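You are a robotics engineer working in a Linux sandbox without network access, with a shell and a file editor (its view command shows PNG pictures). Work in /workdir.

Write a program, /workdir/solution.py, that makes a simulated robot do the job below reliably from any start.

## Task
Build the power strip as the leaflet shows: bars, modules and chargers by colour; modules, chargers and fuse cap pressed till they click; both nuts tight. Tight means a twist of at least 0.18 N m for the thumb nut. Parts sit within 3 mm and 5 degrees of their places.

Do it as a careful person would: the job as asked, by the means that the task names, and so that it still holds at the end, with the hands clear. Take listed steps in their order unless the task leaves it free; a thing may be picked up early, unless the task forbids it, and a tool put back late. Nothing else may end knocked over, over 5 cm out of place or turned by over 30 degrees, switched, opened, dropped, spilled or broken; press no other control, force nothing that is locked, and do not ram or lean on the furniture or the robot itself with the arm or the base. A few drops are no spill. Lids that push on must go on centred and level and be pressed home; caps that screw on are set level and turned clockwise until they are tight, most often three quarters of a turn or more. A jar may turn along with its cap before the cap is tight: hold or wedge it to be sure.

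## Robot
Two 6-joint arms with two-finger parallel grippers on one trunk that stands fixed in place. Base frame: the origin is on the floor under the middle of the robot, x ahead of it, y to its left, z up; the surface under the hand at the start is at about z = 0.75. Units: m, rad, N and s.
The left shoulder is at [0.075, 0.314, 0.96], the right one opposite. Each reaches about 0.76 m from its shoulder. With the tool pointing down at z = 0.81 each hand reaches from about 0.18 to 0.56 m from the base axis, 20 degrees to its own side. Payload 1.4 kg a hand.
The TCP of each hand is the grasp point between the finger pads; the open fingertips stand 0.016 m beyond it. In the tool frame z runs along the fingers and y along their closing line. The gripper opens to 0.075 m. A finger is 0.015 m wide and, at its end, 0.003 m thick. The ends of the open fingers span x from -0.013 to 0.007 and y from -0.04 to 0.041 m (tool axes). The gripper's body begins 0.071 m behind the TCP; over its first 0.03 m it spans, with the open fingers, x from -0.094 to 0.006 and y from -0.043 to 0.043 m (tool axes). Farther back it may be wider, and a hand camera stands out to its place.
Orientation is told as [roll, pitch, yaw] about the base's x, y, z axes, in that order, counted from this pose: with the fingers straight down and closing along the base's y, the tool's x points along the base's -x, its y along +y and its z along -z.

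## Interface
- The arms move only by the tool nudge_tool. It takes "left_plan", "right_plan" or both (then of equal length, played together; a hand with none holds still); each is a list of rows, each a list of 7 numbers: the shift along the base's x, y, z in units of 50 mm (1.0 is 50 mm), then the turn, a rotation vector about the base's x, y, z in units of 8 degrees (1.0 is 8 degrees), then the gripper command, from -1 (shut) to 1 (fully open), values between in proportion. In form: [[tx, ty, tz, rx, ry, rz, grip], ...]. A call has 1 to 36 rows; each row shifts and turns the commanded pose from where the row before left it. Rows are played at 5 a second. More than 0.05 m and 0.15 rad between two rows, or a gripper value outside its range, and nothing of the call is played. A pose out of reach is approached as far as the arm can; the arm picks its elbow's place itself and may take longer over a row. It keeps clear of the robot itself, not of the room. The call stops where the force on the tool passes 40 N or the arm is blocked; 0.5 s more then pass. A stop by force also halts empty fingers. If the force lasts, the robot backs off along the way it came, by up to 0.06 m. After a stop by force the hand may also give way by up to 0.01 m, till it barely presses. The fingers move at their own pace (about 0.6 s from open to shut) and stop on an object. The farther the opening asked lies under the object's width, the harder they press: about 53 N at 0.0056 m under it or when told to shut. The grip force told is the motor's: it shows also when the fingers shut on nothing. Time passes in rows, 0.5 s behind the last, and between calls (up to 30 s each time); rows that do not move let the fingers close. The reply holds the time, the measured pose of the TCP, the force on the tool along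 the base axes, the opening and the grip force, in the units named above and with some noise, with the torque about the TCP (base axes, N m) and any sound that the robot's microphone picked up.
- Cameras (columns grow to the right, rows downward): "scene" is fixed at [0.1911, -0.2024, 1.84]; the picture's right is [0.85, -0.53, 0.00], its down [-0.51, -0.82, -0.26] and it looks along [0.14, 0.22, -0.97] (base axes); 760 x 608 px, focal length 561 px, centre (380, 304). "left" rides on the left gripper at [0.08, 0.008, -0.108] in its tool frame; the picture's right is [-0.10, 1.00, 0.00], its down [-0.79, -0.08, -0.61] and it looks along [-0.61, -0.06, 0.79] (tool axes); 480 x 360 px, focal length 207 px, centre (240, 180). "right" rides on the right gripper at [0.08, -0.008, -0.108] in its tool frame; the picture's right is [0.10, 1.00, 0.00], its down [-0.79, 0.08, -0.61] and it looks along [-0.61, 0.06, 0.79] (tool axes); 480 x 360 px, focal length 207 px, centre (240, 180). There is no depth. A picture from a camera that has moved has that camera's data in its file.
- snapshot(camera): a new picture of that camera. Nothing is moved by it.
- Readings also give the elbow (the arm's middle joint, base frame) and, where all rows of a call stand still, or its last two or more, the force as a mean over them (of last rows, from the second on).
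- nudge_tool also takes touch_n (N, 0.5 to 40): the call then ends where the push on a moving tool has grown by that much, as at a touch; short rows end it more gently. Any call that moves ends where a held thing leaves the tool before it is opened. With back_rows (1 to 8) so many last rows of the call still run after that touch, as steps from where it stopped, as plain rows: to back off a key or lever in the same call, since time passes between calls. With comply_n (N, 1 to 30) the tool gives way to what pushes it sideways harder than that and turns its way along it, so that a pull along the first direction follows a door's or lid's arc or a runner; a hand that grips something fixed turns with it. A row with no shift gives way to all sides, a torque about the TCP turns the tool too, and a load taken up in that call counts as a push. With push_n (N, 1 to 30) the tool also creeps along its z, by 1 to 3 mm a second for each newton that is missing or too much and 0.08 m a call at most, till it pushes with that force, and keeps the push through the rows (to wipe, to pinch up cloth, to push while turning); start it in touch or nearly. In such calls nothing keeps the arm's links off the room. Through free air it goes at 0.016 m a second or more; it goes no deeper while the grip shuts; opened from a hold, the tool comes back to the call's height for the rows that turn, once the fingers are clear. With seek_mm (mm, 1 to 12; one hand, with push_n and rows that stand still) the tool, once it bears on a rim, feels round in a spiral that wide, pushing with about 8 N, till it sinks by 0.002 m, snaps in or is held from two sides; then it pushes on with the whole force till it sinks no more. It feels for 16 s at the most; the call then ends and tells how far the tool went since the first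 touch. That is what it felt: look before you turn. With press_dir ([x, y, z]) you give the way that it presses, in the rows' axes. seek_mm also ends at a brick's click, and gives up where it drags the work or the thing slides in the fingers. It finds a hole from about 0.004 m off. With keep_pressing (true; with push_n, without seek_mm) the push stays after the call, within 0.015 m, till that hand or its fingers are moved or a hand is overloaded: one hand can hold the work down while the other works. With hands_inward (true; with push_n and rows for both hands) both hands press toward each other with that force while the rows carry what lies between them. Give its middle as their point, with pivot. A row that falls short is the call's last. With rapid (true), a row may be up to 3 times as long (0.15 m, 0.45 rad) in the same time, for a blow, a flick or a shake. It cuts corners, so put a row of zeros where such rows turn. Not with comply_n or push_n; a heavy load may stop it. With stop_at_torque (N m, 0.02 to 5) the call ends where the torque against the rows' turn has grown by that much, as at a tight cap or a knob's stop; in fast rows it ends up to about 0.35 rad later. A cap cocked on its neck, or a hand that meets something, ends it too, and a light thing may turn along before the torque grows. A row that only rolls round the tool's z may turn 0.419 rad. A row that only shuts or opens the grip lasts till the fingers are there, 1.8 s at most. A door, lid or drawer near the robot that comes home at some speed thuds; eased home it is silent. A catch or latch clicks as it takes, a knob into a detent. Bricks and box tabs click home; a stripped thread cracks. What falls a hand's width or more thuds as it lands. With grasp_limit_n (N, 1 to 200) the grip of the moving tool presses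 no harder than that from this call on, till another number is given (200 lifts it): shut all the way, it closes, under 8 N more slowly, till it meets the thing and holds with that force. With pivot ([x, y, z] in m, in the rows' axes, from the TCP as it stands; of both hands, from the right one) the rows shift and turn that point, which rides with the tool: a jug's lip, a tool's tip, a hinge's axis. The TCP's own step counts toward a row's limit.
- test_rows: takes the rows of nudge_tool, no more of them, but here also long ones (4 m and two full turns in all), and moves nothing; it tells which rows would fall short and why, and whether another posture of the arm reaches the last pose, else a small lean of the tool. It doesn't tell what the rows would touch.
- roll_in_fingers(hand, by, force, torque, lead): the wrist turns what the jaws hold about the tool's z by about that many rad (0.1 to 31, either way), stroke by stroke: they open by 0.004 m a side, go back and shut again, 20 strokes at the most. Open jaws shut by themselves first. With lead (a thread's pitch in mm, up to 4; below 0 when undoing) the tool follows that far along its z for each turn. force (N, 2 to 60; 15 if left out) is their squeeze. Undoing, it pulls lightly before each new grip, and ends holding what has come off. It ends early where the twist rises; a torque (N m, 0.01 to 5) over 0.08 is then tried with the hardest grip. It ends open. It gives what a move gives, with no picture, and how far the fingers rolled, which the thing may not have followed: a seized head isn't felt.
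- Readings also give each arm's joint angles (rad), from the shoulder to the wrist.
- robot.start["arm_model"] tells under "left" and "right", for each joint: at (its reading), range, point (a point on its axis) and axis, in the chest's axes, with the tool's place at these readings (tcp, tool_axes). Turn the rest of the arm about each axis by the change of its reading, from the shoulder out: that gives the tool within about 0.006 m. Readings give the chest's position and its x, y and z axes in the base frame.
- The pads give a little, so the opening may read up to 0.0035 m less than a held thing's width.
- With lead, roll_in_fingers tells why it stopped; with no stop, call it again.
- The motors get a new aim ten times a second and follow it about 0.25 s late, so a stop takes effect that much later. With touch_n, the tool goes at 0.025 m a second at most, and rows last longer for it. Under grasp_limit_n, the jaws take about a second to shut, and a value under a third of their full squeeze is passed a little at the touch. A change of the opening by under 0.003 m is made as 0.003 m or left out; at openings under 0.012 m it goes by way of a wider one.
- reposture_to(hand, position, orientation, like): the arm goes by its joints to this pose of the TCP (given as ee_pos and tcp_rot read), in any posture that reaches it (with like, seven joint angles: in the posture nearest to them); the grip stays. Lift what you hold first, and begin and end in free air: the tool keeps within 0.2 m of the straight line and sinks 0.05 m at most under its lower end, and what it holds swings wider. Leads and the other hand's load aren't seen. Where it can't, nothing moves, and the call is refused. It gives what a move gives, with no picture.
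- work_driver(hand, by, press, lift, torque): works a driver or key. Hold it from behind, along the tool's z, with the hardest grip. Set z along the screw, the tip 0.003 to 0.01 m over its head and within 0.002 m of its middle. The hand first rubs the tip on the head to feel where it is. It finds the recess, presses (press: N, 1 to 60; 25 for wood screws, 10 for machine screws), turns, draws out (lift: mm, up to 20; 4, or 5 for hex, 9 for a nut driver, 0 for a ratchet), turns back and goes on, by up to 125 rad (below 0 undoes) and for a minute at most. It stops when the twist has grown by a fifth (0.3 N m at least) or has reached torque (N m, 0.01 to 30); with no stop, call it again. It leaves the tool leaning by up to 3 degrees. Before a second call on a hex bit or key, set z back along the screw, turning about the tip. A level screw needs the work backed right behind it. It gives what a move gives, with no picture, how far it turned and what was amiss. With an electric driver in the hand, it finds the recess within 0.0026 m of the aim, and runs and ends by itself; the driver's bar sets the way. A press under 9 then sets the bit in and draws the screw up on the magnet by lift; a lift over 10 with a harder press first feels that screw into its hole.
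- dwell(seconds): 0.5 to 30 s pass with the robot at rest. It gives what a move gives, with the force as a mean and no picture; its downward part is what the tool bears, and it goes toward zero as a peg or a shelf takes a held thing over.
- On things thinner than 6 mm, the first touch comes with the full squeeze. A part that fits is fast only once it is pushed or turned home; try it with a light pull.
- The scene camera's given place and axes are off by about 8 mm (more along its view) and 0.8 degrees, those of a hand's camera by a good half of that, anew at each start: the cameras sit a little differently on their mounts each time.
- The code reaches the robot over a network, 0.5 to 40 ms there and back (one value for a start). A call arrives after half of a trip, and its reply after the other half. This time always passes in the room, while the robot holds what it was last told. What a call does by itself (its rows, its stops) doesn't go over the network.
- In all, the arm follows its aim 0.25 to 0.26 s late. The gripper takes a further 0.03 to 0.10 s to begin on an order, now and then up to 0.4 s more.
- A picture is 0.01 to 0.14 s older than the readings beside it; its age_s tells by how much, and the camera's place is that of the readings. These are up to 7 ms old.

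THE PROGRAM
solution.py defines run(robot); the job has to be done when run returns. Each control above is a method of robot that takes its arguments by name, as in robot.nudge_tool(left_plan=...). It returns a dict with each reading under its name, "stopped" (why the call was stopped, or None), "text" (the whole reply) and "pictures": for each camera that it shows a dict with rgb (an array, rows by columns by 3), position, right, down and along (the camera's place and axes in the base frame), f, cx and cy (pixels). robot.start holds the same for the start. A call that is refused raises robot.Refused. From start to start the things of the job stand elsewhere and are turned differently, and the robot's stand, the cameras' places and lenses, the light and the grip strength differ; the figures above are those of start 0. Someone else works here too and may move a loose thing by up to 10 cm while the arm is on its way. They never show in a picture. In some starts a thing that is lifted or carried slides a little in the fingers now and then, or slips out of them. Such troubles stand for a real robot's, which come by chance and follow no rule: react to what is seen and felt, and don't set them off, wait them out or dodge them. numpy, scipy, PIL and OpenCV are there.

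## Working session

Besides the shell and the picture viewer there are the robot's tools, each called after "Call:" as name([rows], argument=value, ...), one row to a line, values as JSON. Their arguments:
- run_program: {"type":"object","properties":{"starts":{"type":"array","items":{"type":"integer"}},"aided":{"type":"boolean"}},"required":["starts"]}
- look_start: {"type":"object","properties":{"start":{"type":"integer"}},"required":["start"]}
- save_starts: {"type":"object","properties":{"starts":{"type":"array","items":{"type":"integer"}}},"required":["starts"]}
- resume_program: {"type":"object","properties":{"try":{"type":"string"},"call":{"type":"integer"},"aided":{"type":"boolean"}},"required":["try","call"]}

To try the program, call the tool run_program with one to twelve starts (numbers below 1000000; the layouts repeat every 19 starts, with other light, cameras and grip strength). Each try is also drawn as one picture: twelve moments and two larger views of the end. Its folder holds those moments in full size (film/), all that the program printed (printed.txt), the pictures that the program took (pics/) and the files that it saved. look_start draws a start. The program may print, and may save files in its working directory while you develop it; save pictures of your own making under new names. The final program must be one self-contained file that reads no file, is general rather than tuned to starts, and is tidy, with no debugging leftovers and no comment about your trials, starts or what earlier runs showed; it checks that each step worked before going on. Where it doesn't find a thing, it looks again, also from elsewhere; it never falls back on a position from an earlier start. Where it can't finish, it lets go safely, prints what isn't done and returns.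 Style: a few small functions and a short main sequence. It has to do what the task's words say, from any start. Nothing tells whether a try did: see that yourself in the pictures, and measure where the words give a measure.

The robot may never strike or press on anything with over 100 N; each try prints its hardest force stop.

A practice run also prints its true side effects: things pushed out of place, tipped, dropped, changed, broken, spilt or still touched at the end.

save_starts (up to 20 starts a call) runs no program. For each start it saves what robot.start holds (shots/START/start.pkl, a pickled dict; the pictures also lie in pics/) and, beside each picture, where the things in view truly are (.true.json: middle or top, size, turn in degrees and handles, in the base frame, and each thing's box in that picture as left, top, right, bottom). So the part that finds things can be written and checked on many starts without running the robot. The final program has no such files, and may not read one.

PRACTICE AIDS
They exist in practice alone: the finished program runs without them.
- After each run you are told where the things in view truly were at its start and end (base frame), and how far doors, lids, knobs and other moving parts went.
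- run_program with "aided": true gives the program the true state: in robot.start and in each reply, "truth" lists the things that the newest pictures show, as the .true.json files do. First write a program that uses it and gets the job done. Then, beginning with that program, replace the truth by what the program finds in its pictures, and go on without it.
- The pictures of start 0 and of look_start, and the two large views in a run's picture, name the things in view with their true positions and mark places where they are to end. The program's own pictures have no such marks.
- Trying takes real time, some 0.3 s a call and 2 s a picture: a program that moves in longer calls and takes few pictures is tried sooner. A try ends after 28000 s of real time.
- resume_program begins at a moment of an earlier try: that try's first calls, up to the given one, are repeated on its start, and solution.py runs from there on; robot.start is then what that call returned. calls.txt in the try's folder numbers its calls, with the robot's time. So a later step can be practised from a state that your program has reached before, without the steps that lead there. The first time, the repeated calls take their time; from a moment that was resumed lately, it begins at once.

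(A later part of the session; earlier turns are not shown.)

```bash
cd /workdir && ls -la . src exp runs && wc -l src/*
```

```text
.:
total 852
drwxr-xr-x  9 agent agent   4096 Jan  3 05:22 .
drwxr-xr-x 22 root  root    4096 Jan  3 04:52 ..
-rw-r--r--  1 agent agent 600294 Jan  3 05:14 ba.pkl
-rw-r--r--  1 agent agent   4963 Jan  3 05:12 ba.py
-rw-r--r--  1 agent agent    546 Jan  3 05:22 build.py
-rw-r--r--  1 agent agent   1617 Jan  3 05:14 dims.json
drwxr-xr-x  2 agent agent   4096 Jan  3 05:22 exp
-rw-r--r--  1 agent agent   1355 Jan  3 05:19 fing.pkl
-rw-r--r--  1 agent agent   2578 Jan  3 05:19 fing.py
-rw-r--r--  1 agent agent   1353 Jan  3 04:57 lib.py
-rw-r--r--  1 agent agent   4366 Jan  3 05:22 models.py
drwxr-xr-x  2 agent agent   4096 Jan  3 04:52 pics
-rw-r--r--  1 agent agent 116599 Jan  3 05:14 res.pkl
drwxr-xr-x  9 agent agent   4096 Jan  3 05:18 runs
drwxr-xr-x 21 agent agent   4096 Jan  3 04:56 shots
-rw-r--r--  1 agent agent  37827 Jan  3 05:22 solution.py
drwxr-xr-x  2 agent agent   4096 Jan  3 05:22 src
drwxr-xr-x  3 agent agent   4096 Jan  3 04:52 start0
-rw-r--r--  1 agent agent   1097 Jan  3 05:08 t1.py
-rw-r--r--  1 agent agent   1119 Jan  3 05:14 t2.py
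-rw-r--r--  1 agent agent   2190 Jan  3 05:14 t3.py
-rw-r--r--  1 agent agent   1783 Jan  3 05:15 t4.py
-rw-r--r--  1 agent agent   1051 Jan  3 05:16 t5.py
-rw-r--r--  1 agent agent   2828 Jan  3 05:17 t6.py
-rw-r--r--  1 agent agent   1024 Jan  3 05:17 t7.py
-rw-r--r--  1 agent agent   1468 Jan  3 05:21 t8.py
drwxr-xr-x  2 agent agent   4096 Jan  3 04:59 v

exp:
total 32
drwxr-xr-x 2 agent agent 4096 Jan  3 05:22 .
drwxr-xr-x 9 agent agent 4096 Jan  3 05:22 ..
-rw-r--r-- 1 agent agent 3136 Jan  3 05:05 base.py
-rw-r--r-- 1 agent agent 1320 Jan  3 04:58 e1.py
-rw-r--r-- 1 agent agent 1493 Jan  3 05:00 e2.py
-rw-r--r-- 1 agent agent 1246 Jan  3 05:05 e3.py
-rw-r--r-- 1 agent agent  623 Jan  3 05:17 e4.py
-rw-r--r-- 1 agent agent 1140 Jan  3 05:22 e5.py

runs:
total 36
drwxr-xr-x 9 agent agent 4096 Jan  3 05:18 .
drwxr-xr-x 9 agent agent 4096 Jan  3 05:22 ..
drwxr-xr-x 3 agent agent 4096 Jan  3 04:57 002_start1
drwxr-xr-x 4 agent agent 4096 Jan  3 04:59 003_start0
drwxr-xr-x 4 agent agent 4096 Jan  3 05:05 004_start0
drwxr-xr-x 4 agent agent 4096 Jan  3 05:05 004_start12
drwxr-xr-x 4 agent agent 4096 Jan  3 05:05 004_start3
drwxr-xr-x 4 agent agent 4096 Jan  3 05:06 005_start0
drwxr-xr-x 4 agent agent 4096 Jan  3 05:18 006_start3

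src:
total 60
drwxr-xr-x 2 agent agent 4096 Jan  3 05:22 .
drwxr-xr-x 9 agent agent 4096 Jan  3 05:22 ..
-rw-r--r-- 1 agent agent 2064 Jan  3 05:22 a_geo.py
-rw-r--r-- 1 agent agent 3292 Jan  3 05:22 b_shape.py
-rw-r--r-- 1 agent agent 5264 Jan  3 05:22 c_parts.py
-rw-r--r-- 1 agent agent 8763 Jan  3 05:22 d_view.py
-rw-r--r-- 1 agent agent 1733 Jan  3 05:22 dbg.py
-rw-r--r-- 1 agent agent 7089 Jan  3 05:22 e_arm.py
-rw-r--r-- 1 agent agent 5385 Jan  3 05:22 f_world.py
-rw-r--r-- 1 agent agent 3097 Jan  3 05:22 g_motion.py
   90 src/a_geo.py
   65 src/b_shape.py
   96 src/c_parts.py
  151 src/d_view.py
   32 src/dbg.py
  123 src/e_arm.py
  117 src/f_world.py
   67 src/g_motion.py
  741 total
```

```bash
cd /workdir && cat src/a_geo.py src/b_shape.py src/c_parts.py
```

```text
import time

import cv2
import numpy as np
from scipy.spatial import ConvexHull
from scipy.spatial.transform import Rotation

MM, DEG = 1e-3, np.pi / 180
TABLE = 0.75
X, Y, Z = np.eye(3)


# ---------------------------------------------------------------- poses

def turn(vector):
    return cv2.Rodrigues(np.array(vector, float))[0]


def turn_vector(matrix):
    return Rotation.from_matrix(matrix).as_rotvec()


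def pose(place=(0, 0, 0), axes=np.eye(3)):
    T = np.eye(4)
    T[:3, :3], T[:3, 3] = axes, place
    return T


def turned(axis, degrees):
    return pose(axes=turn(axis * degrees * DEG))


def shifted(x=0.0, y=0.0, z=0.0):
    """A shift given in millimetres."""
    return pose(np.array([x, y, z]) * MM)


def inv(T):
    return pose(-T[:3, :3].T @ T[:3, 3], T[:3, :3].T)


def apply(T, points):
    return points @ T[:3, :3].T + T[:3, 3]


def moved(T, step):
    """T shifted by step[:3] and turned about its own origin by step[3:], along the parent's axes."""
    return pose(T[:3, 3] + step[:3], turn(step[3:]) @ T[:3, :3] if len(step) > 3 else T[:3, :3])


def many_moved(T, steps):
    poses = np.tile(T, (len(steps), 1, 1))
    poses[:, :3, 3] += steps[:, :3]
    poses[:, :3, :3] = Rotation.from_rotvec(steps[:, 3:]).as_matrix() @ T[:3, :3]
    return poses


def gap(T, origin):
    """The step that moves origin to T."""
    return np.r_[T[:3, 3] - origin[:3, 3], turn_vector(T[:3, :3] @ origin[:3, :3].T)]


def size(v):
    return np.linalg.norm(v, axis=-1)


def unit(v):
    return v / np.maximum(size(v), 1e-12)[..., None]


def cross_matrix(v):
    return np.array([[0, -v[2], v[1]], [v[2], 0, -v[0]], [-v[1], v[0], 0]])


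def carried(origin, place):
    """How a step of a frame at origin moves a frame at place that rides on it."""
    matrix = np.eye(6)
    matrix[:3, 3:] = cross_matrix(origin[:3, 3] - place[:3, 3])
    return matrix


def both(axes):
    return np.kron(np.eye(2), axes)


def doubt(mm, degrees):
    """Standard deviations of a pose."""
    return np.r_[np.ones(3) * mm * MM, np.ones(3) * degrees * DEG]


# ---------------------------------------------------------------- shapes

class Shape:
    """Convex solids, each (corners in mm, colour, edge radius), with sample points on their edges."""

    def __init__(self, solids, spacing=2.0):
        self.solids = [corners * MM for corners, _, _ in solids]
        self.corners = np.vstack(self.solids)
        self.colours = np.array([COLOURS[colour] for _, colour, _ in solids])
        planes, rows, self.first, offset = [], [], [], 0
        for index, (corners, _, radius) in enumerate(solids):
            hull = ConvexHull(corners * MM)
            printed = np.ptp(corners, axis=0).min() < 0.15
            self.first.append(sum(map(len, planes)))
            planes.append(np.unique(hull.equations.round(7), axis=0))
            for a, b in {(a, b) for a, near in enumerate(hull.neighbors) for b in near if a < b}:
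                na, nb = hull.equations[a, :3], hull.equations[b, :3]
                i, j = np.intersect1d(hull.simplices[a], hull.simplices[b])
                if na @ nb > 0.9999 or (printed and i < len(corners) / 2):
                    continue
                count = int(max(1, round(size(corners[i] - corners[j]) / spacing)))
                rows += [[offset + i, offset + j, (k + 0.5) / count, index, radius * MM, *na, *nb] for k in range(count)]
            offset += len(corners)
        self.planes = np.vstack(planes).astype(np.float32)
        rows = np.array(rows)
        self.ends, self.part = rows[:, :2].astype(int), rows[:, 2:3]
        start, end = self.corners[self.ends.T]
        self.points, self.tangents = start + (end - start) * self.part, unit(end - start)
        self.owner, self.radius = rows[:, 3].astype(int), rows[:, 4:5]
        self.faces = rows[:, 5:].reshape(-1, 2, 3)
        self.low, self.high = self.corners.min(0), self.corners.max(0)

    def cast(self, T, rays):
        """Depth and solid first met by each camera ray, with the shape at T in the camera's frame."""
        normals = self.planes[:, :3] @ T[:3, :3].T.astype(np.float32)
        height = (normals @ T[:3, 3] - self.planes[:, 3]).astype(np.float32)
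        slope = normals @ rays.T.astype(np.float32) + np.float32(1e-12)
        depth = height[:, None] / slope
        enter = np.maximum.reduceat(np.where(slope < 0, depth, 0), self.first)
        leave = np.minimum.reduceat(np.where(slope > 0, depth, 9), self.first)
        enter[(enter >= leave) | (enter <= 0)] = 9
        return enter.min(0), enter.argmin(0)


def prism(outline, z0, z1, colour, at=(0, 0), radius=0.0):
    outline = np.array(outline, float) + at
    return np.vstack([np.c_[outline, np.full(len(outline), z)] for z in (z0, z1)]), colour, radius


def oblong(length, width, corner=0.0):
    signs = np.array([[1, 1], [-1, 1], [-1, -1], [1, -1]])
    angles = np.linspace(0, 90, 4) * DEG if corner else [0]
    return [s * [length / 2 - corner, width / 2 - corner] + corner * np.array([np.cos(a + k * np.pi / 2), np.sin(a + k * np.pi / 2)])
            for k, s in enumerate(signs) for a in angles]


def disc(diameter, sides=16):
    angles = np.arange(sides) * 2 * np.pi / sides
    return np.c_[np.cos(angles), np.sin(angles)] * diameter / 2


def decal(outline, z, colour, at=(0, 0)):
    return prism(outline, z, z + 0.1, colour, at)


COLOURS = {
    "slate": (0.38, 0.38, 0.39), "black": (0.22, 0.22, 0.23), "hole": (0.04, 0.04, 0.04), "grey": (0.58, 0.59, 0.60),
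    "silver": (0.92, 0.92, 0.92), "white": (0.98, 0.98, 0.98), "brown": (0.50, 0.30, 0.19), "green": (0.24, 0.55, 0.29),
    "blue": (0.22, 0.38, 0.74), "red": (0.78, 0.24, 0.22), "tan": (0.66, 0.44, 0.25), "brass": (0.68, 0.55, 0.25),
    "orange": (1.0, 0.53, 0.22), "yellow": (0.90, 0.70, 0.15), "chrome": (0.7, 0.7, 0.7)}
BARS = {"brown": -19, "green": 0, "blue": 19}
BAYS = {"black": -125, "grey": -75, "white": -25, "red": 25, "blue": 75, "green": 125}
CHARGERS = ("white", "red", "blue")
ENDS = (-1, 1)
STUD, STUD_TOP = 172, 69


def chassis_solids():
    solids = [prism(oblong(390, 74), 0, 6, "slate")]
    for end in ENDS:
        solids += [prism(oblong(43.5, 57.5), 6, 26, "black", (end * 168.2, 0)),
                   prism(disc(5.1, 12), 26, STUD_TOP - 1, "chrome", (end * STUD, 0))]
    for colour, y in BARS.items():
        solids.append(decal(oblong(200, 6.2), 6, colour, (0, y)))
        solids += [prism(oblong(12, 3), 6, 14.5, colour, (end * 135.3, y + side * 3.8)) for end in ENDS for side in ENDS]
    return solids


def bar_solids(colour):
    return [prism(oblong(289, 3), -9, 9, "brass", radius=1), prism(oblong(220, 3.2), -5.4, 5.4, colour)]


def deck_solids():
    solids = [prism(oblong(380, 56, 4), 0, 4, "tan")]
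    for end in ENDS:
        solids += [decal(disc(6.2, 12), 4, "hole", (end * STUD, 0)), prism(oblong(299, 2), 4, 9, "tan", (0, end * 23.5)),
                   prism(oblong(2, 45), 4, 9, "tan", (end * 148.5, 0))]
    solids += [prism(oblong(5, 45), 4, 9, "tan", (x, 0)) for x in range(-100, 101, 50)]
    return solids + [decal(oblong(42.5, 42.5), 4, colour, (x, 0)) for colour, x in BAYS.items()]


def module_solids(colour):
    tops = {"black": [prism(disc(13.6), 28, 32, "black"), decal(disc(7.4, 12), 32, "hole")],
            "grey": [prism(oblong(15.6, 23.7), 28, 30.5, "red")],
            "green": [decal(oblong(4.6, 12.4), 28, "hole", (8 * end, 0)) for end in ENDS]}
    slots = [decal(oblong(7, 2.4), 28, "hole", (0, 6.35 * end)) for end in ENDS]
    body = [prism(oblong(44, 44), 0, 4, colour, radius=1), prism(oblong(40, 40, 3), 4, 28, colour, radius=0.5)]
    return body + tops.get(colour, slots)


def plate_solids():
    solids = [prism(oblong(8.7, 41.3), 0, 4, "silver", (x, 0)) for x in range(-100, 101, 50)]
    for end in ENDS:
        outline = [p for p in oblong(380, 58, 4) if p[0] * end > 0] + [(end * 145.65, side * 29) for side in ENDS]
        solids += [prism(outline, 0, 4, "silver"), decal(disc(6.2, 12), 4, "slate", (end * STUD, 0)),
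                   prism(oblong(291.3, 8.35), 0, 4, "silver", (0, end * 24.825))]
    return solids


def charger_solids(colour):
    blades = [prism(oblong(6.3, 1.5), -16, 0, "chrome", (0, 6.35 * end)) for end in ENDS]
    return [prism(oblong(22, 33, 3), 0, 44, colour, radius=0.7), decal(oblong(5, 12.5), 44, "hole"), *blades]


def stand_solids(width):
    return [prism(oblong(220, width), 0, 2, "grey")] + [prism(oblong(10, width), 2, 12, "grey", (100 * end, 0)) for end in ENDS]


def rack_solids():
    return [prism(oblong(200, 90), 0, 2, "grey")] + [
        prism(oblong(10, 2.5), 2, 8, "slate", (91 * end, y + side * 3.2)) for end in ENDS for side in ENDS for y in (-33, 0, 33)]


def holder_solids(length, width, height, holes):
    tabs = [prism(oblong(12, 14), 0, 2, "grey", (end * (length / 2 + 6), 0)) for end in ENDS]
    return [prism(oblong(length, width, 4), 0, height, "grey"), *tabs] + [decal(disc(17), height, "black", (x, 0)) for x in holes]


def finger_solids(side):
    """Levels from the tip up: z, then x of the far and near edge, then y of the inner and outer face."""
    levels = [(15, -4.2, 6.3, 0.2, 2.7), (-12.1, -29, 6.5, 0.9, 7.6), (-51.3, -65, 6.9, 3.3, 23.8), (-69, -72, 5, 4, 25.3)]
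    rings = [[(x, side * y, z) for x in xy[:2] for y in xy[2:]] for z, *xy in levels]
    return [(np.array(a + b), "black", 0) for a, b in zip(rings, rings[1:])]


SHAPES = {name: Shape(solids) for name, solids in {
    "chassis": chassis_solids(), "deck": deck_solids(), "face plate": plate_solids(),
    **{colour + " bar": bar_solids(colour) for colour in BARS},
    **{colour + " module": module_solids(colour) for colour in BAYS},
    **{colour + " charger": charger_solids(colour) for colour in CHARGERS},
    "end block": [prism(oblong(34, 56, 4), 0, 20, "orange", radius=0.7), decal(disc(6.2, 12), 20, "hole")],
    "thumb nut": [prism(disc(28.6, 8), 0, 16, "black"), decal(disc(5.8, 12), 16, "hole")],
    "fuse": [prism(disc(6.3, 12), 0, 32, "chrome")], "fuse cap": [prism(disc(21, 24), 0, 24, "yellow", radius=0.5)],
    "bar rack": rack_solids(), "deck stand": stand_solids(90), "plate stand": stand_solids(70),
    "fuse holder": holder_solids(30, 26, 12, []), "charger holder": holder_solids(165, 40, 18, [-55, 0, 55])}.items()}
FINGERS = {side: Shape(finger_solids(side)) for side in ENDS}
PALM = Shape([prism(oblong(100, 90), -125, -66, "black", (-44, 0))])
FINGER_OUTLINE = np.array([(-44.8, 2.1, -29.1), (-16.7, 0.2, 1.2), (-4.2, 0.2, 15.05), (6.05, 0.33, 15), (6.3, 2.73, 14.95),
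                           (6.5, 7.63, -12.2), (6.9, 23.75, -51.4), (4.1, 25.3, -66.5)]) * MM
```

```bash
cd /workdir && cat src/d_view.py src/e_arm.py
```

```text
# ---------------------------------------------------------------- pictures

OPPONENT = np.array([[0.33, 0.33, 0.33], [0.7, -0.7, 0], [0.4, 0.4, -0.8]], np.float32)


class View:
    """One picture, in brightness and two colour channels, scaled so that the table is white."""

    def __init__(self, picture):
        self.focal, self.centre = picture["f"], np.array([picture["cx"], picture["cy"]]) - 0.5
        rgb = np.asarray(picture["rgb"], np.float32)
        self.extent = np.array(rgb.shape[1::-1])
        few = rgb[::4, ::4].reshape(-1, 3)
        grey = few[np.ptp(few, axis=1) <= 0.3 * few.max(1) + 5]
        low, high = np.percentile(grey.sum(1), [70, 92])
        self.rgb = rgb / np.maximum(grey[(grey.sum(1) >= low) & (grey.sum(1) <= high)].mean(0), 40)
        self.image = self.rgb @ OPPONENT.T
        self.slopes = {}

    def pixels(self, points):
        return self.centre + self.focal * points[..., :2] / np.maximum(points[..., 2:], 1e-3)

    def rays(self, pixels):
        return np.c_[(pixels - self.centre) / self.focal, np.ones(len(pixels))]

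    def inside(self, pixels, margin=3):
        return ((pixels >= margin) & (pixels <= self.extent - 1 - margin)).all(-1)

    def change(self, pixels, across, blur):
        """Change of colour over an edge at these pixels (samples x places x 2), along each sample's normal."""
        if blur not in self.slopes:
            smooth = cv2.GaussianBlur(self.image, (0, 0), blur)
            self.slopes[blur] = [cv2.Scharr(smooth, -1, k, 1 - k) * np.hypot(blur, 1.1) * 2.5 / 32 for k in (1, 0)]
        pixels = np.ascontiguousarray(pixels, np.float32)
        return sum(cv2.remap(slope, pixels, None, cv2.INTER_LINEAR) * across[:, k, None, None].astype(np.float32)
                   for k, slope in enumerate(self.slopes[blur]))


def first_hit(view, scene, pixels):
    """Depth and colour that the scene, a list of (shape, pose in the camera's frame), shows at the pixels."""
    depth, colour = np.full(len(pixels), 9.0), np.ones((len(pixels), 3))
    for shape, T in scene:
        corners = apply(T, shape.corners)
        box = view.pixels(corners)
        near = np.flatnonzero(((pixels >= box.min(0)) & (pixels <= box.max(0))).all(1))
        if len(near) and corners[:, 2].max() > 0:
            hit, solid = shape.cast(T, view.rays(pixels[near]))
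            closer = hit < depth[near]
            depth[near[closer]], colour[near[closer]] = hit[closer], shape.colours[solid[closer]]
    return depth, colour


def visible_edges(view, shape, T, others=(), most=500):
    """The edge points of a shape at T that nothing hides from the view."""
    points, faces = apply(T, shape.points), shape.faces @ T[:3, :3].T
    facing = np.einsum("nfk,nk->nf", faces, points) < 0
    rim, outward = facing[:, 0] != facing[:, 1], unit(faces.sum(1))
    sharp = (faces[:, 0] * faces[:, 1]).sum(1) < 0.8
    keep = np.flatnonzero((rim | (sharp & facing.all(1))) & (points[:, 2] > 0.02) & view.inside(view.pixels(points)))
    keep = keep[np.argsort(np.random.default_rng(0).random(len(keep)) * points[keep, 2] ** 2)[:3 * most]]
    points, outward, radius = points[keep], outward[keep], shape.radius[keep] * sharp[keep, None]
    side = unit(np.cross(points, shape.tangents[keep] @ T[:3, :3].T))
    side *= np.where((side * outward).sum(1) < 0, -1, 1)[:, None]
    across = unit(side[:, :2])
    probes = view.pixels(points) + np.array([-1.3, -0.25, 0.25, 1.3])[:, None, None] * across
    depth, colour = first_hit(view, [(shape, T), *others], probes.reshape(-1, 2))
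    depth, colour = depth.reshape(4, -1) - points[:, 2], colour.reshape(4, -1, 3)
    slack = 1.5 * points[:, 2] / view.focal
    contrast = (colour[2] + colour[3] - colour[0] - colour[1]) / 2 @ OPPONENT.T
    bend = np.abs(depth[0] - depth[1] - depth[2] + depth[3]) + np.abs(depth[1] - depth[2] - (depth[0] - depth[3]) / 5.2)
    own = (colour[1] == shape.colours[shape.owner[keep]]).all(1)
    good = own & (depth[1:3].min(0) > -slack) & (depth.min(0) > -6 * slack) & ((size(contrast) > 0.05) | (bend > 0.4 * slack))
    contrast[(colour[1:3] == COLOURS["chrome"]).all(2).any(0)] = 0
    points += radius * (np.where(rim[keep, None], side, outward) - 1.41 * outward)
    good = np.flatnonzero(good)[:most]
    return Edges(view, apply(inv(T), points[good]), across[good], contrast[good], keep[good])


class Edges:
    """Edge points of one thing, their normals in a view, and the change of colour expected over each."""

    def __init__(self, view, points, across, contrast, index=None):
        self.view, self.points, self.across, self.contrast = view, points, across, contrast.astype(np.float32)
        self.plain, self.index = size(contrast) < 0.16, index
        self.weight = np.where(self.plain, 0.4, 1.0)

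    def strength(self, pixels, blur):
        """How like its expected edge each point's surroundings are at these pixels; 1 is a clear edge."""
        change = self.view.change(pixels, self.across, blur)
        along = np.einsum("nkc,nc->nk", change, unit(self.contrast))
        astray = np.sqrt(np.maximum(np.einsum("nkc,nkc->nk", change, change) - along ** 2, 0))
        coloured = (along - 0.6 * astray) / (0.03 + 0.25 * size(self.contrast)[:, None])
        return np.where(self.plain[:, None], np.abs(change[..., 0]) / 0.09, np.maximum(coloured, 0))

    def scores(self, poses, blur):
        """Share of the edges that the picture bears out, for each of many poses."""
        points = np.einsum("kij,nj->nki", poses[:, :3, :3], self.points, optimize=True) + poses[:, :3, 3]
        return self.weight @ np.tanh(0.6 * self.strength(self.view.pixels(points), blur)) / max(self.weight.sum(), 1e-9)

    def offsets(self, T, reach):
        """Pixels from each point to the nearest fitting edge, its weight, and how a step of T changes them."""
        points = apply(T, self.points)
        steps = np.arange(-reach - 0.5, reach + 0.6, 0.5)
        s = self.strength(self.view.pixels(points)[:, None] + steps[:, None] * self.across[:, None], 0.7)
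        peak = (s[:, 1:-1] >= s[:, :-2]) & (s[:, 1:-1] > s[:, 2:]) & (s[:, 1:-1] > 0.45)
        merit = peak * np.tanh(0.6 * s[:, 1:-1]) * np.exp(-0.8 * (steps[1:-1] / reach) ** 2)
        row, best = np.arange(len(s)), merit.argmax(1) + 1
        before, top, after = s[row, best - 1], s[row, best], s[row, best + 1]
        offset = steps[best] + 0.25 * np.clip((after - before) / np.maximum(2 * top - before - after, 1e-6), -1, 1)
        pull = np.c_[self.across, -(self.across * points[:, :2]).sum(1) / points[:, 2]] * self.view.focal / points[:, 2:]
        slope = np.c_[pull, np.cross(points - T[:3, 3], pull)]
        return offset, self.weight * (merit.max(1) > 0) * np.minimum(top, 1), slope


def best_guess(view, shape, T, spread, others):
    """The best-fitting of many poses drawn around T with this covariance, narrowed down round by round."""
    random, root = np.random.default_rng(1), np.linalg.cholesky(spread + 1e-14 * np.eye(6))
    mean, shrunk, best = np.zeros(6), np.eye(6), T
    for _ in range(7):
        edges = visible_edges(view, shape, best, others, 160)
        if len(edges.points) < 10:
            break
        draws = mean + np.vstack([np.zeros(6), random.normal(size=(700, 6))]) @ shrunk.T
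        poses = many_moved(T, draws @ root.T)
        scatter = np.median([size(view.pixels(poses[:, :3, :3] @ p + poses[:, :3, 3]).std(0)) for p in edges.points[:9]])
        scores = edges.scores(poses, float(np.clip(np.round(scatter / 3), 1, 4))) - 0.002 * size(draws) ** 2
        order = np.argsort(-scores)[:30]
        mean, best = draws[order[0]], poses[order[0]]
        if scatter < 2.5:
            break
        shrunk = np.linalg.cholesky(np.cov(draws[order].T) + 0.05 * shrunk @ shrunk.T)
    return best


def fit_shape(view, shape, expected, spread, others):
    """Fits a shape to a view. Gives its pose, the share of edges found, and the evidence as (information, pull)."""
    T, prior = best_guess(view, shape, expected, spread, others), np.linalg.inv(spread + 1e-14 * np.eye(6))
    for reaches in ((3, 2.5), (2, 1.5, 1.5)):
        edges = visible_edges(view, shape, T, others)
        if len(edges.points) < 10:
            return T, 0.0, None
        for reach in reaches:
            offset, weight, slope = edges.offsets(T, reach)
            share = edges.weight @ ((weight > 0) & (np.abs(offset) < 0.9)) / edges.weight.sum()
            weight = weight / (1 + (3 * offset / reach) ** 2) * 3 / (1 + len(weight) / 250)
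            information, pull = slope.T @ (slope * weight[:, None]), slope.T @ (weight * offset)
            pull += information @ gap(T, expected)
            T = moved(expected, np.linalg.solve(information + prior, pull))
    return T, share, (information, pull)


# ---------------------------------------------------------------- arms

DOWN = pose(axes=np.diag([-1.0, 1.0, -1.0]))
UPPER_ARM, FOREARM, ELBOW_BEND, WRIST = 0.264, np.hypot(0.245, 0.06), np.arctan2(0.06, 0.245), 0.074
WRIST_TO_TOOL = np.array([0.044, 0, 0.1663])
JOINT_LOW, JOINT_HIGH = np.array([[-2.0, -1.0, 0.45, -1.535, -1.535, -2.059], [2.0, 2.059, 2.75, 1.535, 1.535, 2.059]])
FRICTION = np.array([0.12, 0.3, 0.25, 0.2, 0.25, 0.25]) * DEG
OPEN = 0.075


def forward(side, q):
    """Tool pose for the joint angles, which all count about the base's positive axes when the tool hangs down."""
    elbow, pitch = q[1] + q[2] - ELBOW_BEND, q[1] + q[2] + q[3] - np.pi
    out = 0.02 + UPPER_ARM * np.sin(q[1]) + FOREARM * np.sin(elbow) - WRIST * np.sin(pitch)
    up = UPPER_ARM * np.cos(q[1]) + FOREARM * np.cos(elbow) - WRIST * np.cos(pitch)
    axes = turn(Z * q[0]) @ turn(Y * pitch) @ turn(X * q[4]) @ turn(Z * q[5]) @ DOWN[:3, :3]
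    return pose(axes @ WRIST_TO_TOOL + [0.06 + out * np.cos(q[0]), 0.3 * side + out * np.sin(q[0]), 0.96 + up], axes)


def backward(side, T):
    """Joint angles for one or many tool poses; beyond its reach the arm comes out stretched."""
    wrist = T[..., :3, 3] - T[..., :3, :3] @ WRIST_TO_TOOL - [0.06, 0.3 * side, 0.96]
    heading = np.arctan2(wrist[..., 1], wrist[..., 0])
    cos, sin, axes = np.cos(heading)[..., None], np.sin(heading)[..., None], T[..., :3, :3] @ DOWN[:3, :3]
    ahead, left = cos * axes[..., 0, :] + sin * axes[..., 1, :], cos * axes[..., 1, :] - sin * axes[..., 0, :]
    pitch = np.arctan2(ahead[..., 2], axes[..., 2, 2])
    out, up = size(wrist[..., :2]) - 0.02 + WRIST * np.sin(pitch), wrist[..., 2] + WRIST * np.cos(pitch)
    bend = np.arccos(np.clip((out ** 2 + up ** 2 - UPPER_ARM ** 2 - FOREARM ** 2) / (2 * UPPER_ARM * FOREARM), -1, 1))
    shoulder = np.arctan2(out, up) - np.arctan2(FOREARM * np.sin(bend), UPPER_ARM + FOREARM * np.cos(bend))
    return np.stack([heading, shoulder, bend + ELBOW_BEND, pitch - shoulder - bend - ELBOW_BEND + np.pi,
                     np.arcsin(np.clip(-left[..., 2], -1, 1)), np.arctan2(left[..., 0], left[..., 1])], -1)


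def joint_room(q):
    return np.minimum(q - JOINT_LOW, JOINT_HIGH - q).min(-1)


def hand_pose(place, yaw=0.0, pitch=0.0, roll=0.0):
    """Fingers down, then pitched so that they point away from the camera's side, then turned; in degrees."""
    return pose(place) @ turned(Z, yaw) @ turned(X, roll) @ turned(Y, -pitch) @ DOWN


class Arm:
    """An arm's readings, and its estimated errors: of its base, joint zeros, sag, play and tool, and a passing rest."""
    ERRORS = np.r_[doubt((10, 5, 6), 0.6), np.array([0.6, 0.8, 0.8, 3.5, 1.5, 1.8, 0.5, 0.5, 0.5, 0.05]) * DEG,
                   doubt((0.7, 0.7, 2), 0.3), doubt(0.9, 0.2)]

    def __init__(self, name, start):
        self.name, self.side = name, 1 if name == "left" else -1
        self.error, self.play, self.q, self.slot = np.zeros(len(self.ERRORS)), 0.0, np.zeros(6), None
        self.read(start)
        picture = start["pictures"][name]
        axes = Rotation.from_matrix(np.c_[picture["right"], picture["down"], picture["along"]]).as_matrix()
        self.mount = inv(self.reading) @ pose(picture["position"], axes)
        self.aim, self.opening, self.squeeze, self.held = self.reading, OPEN, 200, None

    def read(self, reply):
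        axes = Rotation.from_euler("xyz", reply[self.name + "_tcp_rot"]).as_matrix()
        self.reading = pose(reply[self.name + "_ee_pos"], axes) @ DOWN
        q = backward(self.side, self.reading)
        self.play, self.q = np.clip(self.play + (q[0] - self.q[0]) / (0.15 * DEG), -1, 1), q
        self.width = reply[self.name + "_gripper_width"]
        self.force = np.array(reply.get(self.name + "_mean force", reply[self.name + "_ft_force"]))

    def where(self, q=None, error=None):
        """Where the tool truly is at these joint readings."""
        q, e = self.q if q is None else q, self.error if error is None else error
        pitch = q[1] + q[2] + q[3] - np.pi
        q = q + e[6:12] + [-(0.12 * DEG + e[15]) * self.play, DEG + e[12] * (np.sin(q[1]) - 0.7), 0,
                           -(0.7 * DEG + e[13]) * np.sin(pitch), -(0.9 * DEG + e[14]) * np.sin(q[4]), 0]
        foot = pose([0.06, 0.3 * self.side, 0.92])
        base = moved(foot, e[:6] - [0, 0, 0, 0, 1.2 * DEG, 0]) @ inv(foot)
        return moved(base @ forward(self.side, q) @ moved(np.eye(4), e[16:22]), e[22:])

    def reading_for(self, T):
        """The pose that the motors read when the tool truly is at T."""
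        reading = T @ inv(self.where()) @ self.reading
        for _ in range(4):
            q = backward(self.side, reading)
            reading = T @ inv(self.where(q)) @ forward(self.side, q)
        return reading

    def slopes(self, count):
        slopes, here = np.zeros((6, count)), self.where()
        nudged = np.array([self.where(error=self.error + 1e-5 * e) for e in np.eye(len(self.error))])
        spins = nudged[:, :3, :3] @ here[:3, :3].T
        slopes[:, self.slot] = np.c_[nudged[:, :3, 3] - here[:3, 3], spins[:, [2, 0, 1], [1, 2, 0]]].T / 1e-5
        return slopes

    def absorb(self, step):
        self.error = self.error + step

    def hand(self):
        """The gripper's shapes in the tool's frame."""
        return [(PALM, np.eye(4))] + [(FINGERS[side], pose(Y * side * self.width / 2)) for side in ENDS]


def finger_edges(view, width, mount):
    counts = (size(np.diff(FINGER_OUTLINE, axis=0)) / MM).astype(int) + 2
    pairs = list(zip(FINGER_OUTLINE, FINGER_OUTLINE[1:], counts))
    points = np.vstack([a + (b - a) * (np.arange(n)[:, None] + 0.5) / n for a, b, n in pairs]) + Y * width / 2
    tangents = np.vstack([np.tile(b - a, (n, 1)) for a, b, n in pairs])
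    points, tangents = np.vstack([points, points * [1, -1, 1]]), np.vstack([-tangents, tangents * [1, -1, 1]])
    across = unit(np.cross(apply(inv(mount), points), tangents @ mount[:3, :3])[:, :2])
    return Edges(view, points, across, np.tile([0.5, 0, 0], (len(points), 1)))


def fit_mount(shots, told):
    """The camera's true place on the hand, from pictures of the fingers at several openings, and how well it fits."""
    spread = doubt(6, 0.5)
    draws = np.random.default_rng(2).normal(size=(4000, 6)) * doubt(6, 0.01)
    poses = np.linalg.inv(many_moved(told, draws))
    mount = inv(poses[np.argmax(sum(finger_edges(view, width, told).scores(poses, 3.0) for view, width in shots))])
    for reach in (6, 5, 4, 3, 2, 2, 1.5, 1.5):
        found = [finger_edges(view, width, mount).offsets(inv(mount), reach) for view, width in shots]
        offset, weight, slope = map(np.concatenate, zip(*found))
        slope = -slope @ both(mount[:3, :3].T) @ carried(mount, np.eye(4))
        weight = 3 * weight / (1 + (3 * offset / reach) ** 2)
        mount = moved(mount, np.linalg.solve(slope.T @ (slope * weight[:, None]) + np.diag(spread ** -2),
                                             slope.T @ (weight * offset) + gap(told, mount) / spread ** 2))
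    return mount, np.mean((weight > 0) & (np.abs(offset) < 0.8))
```

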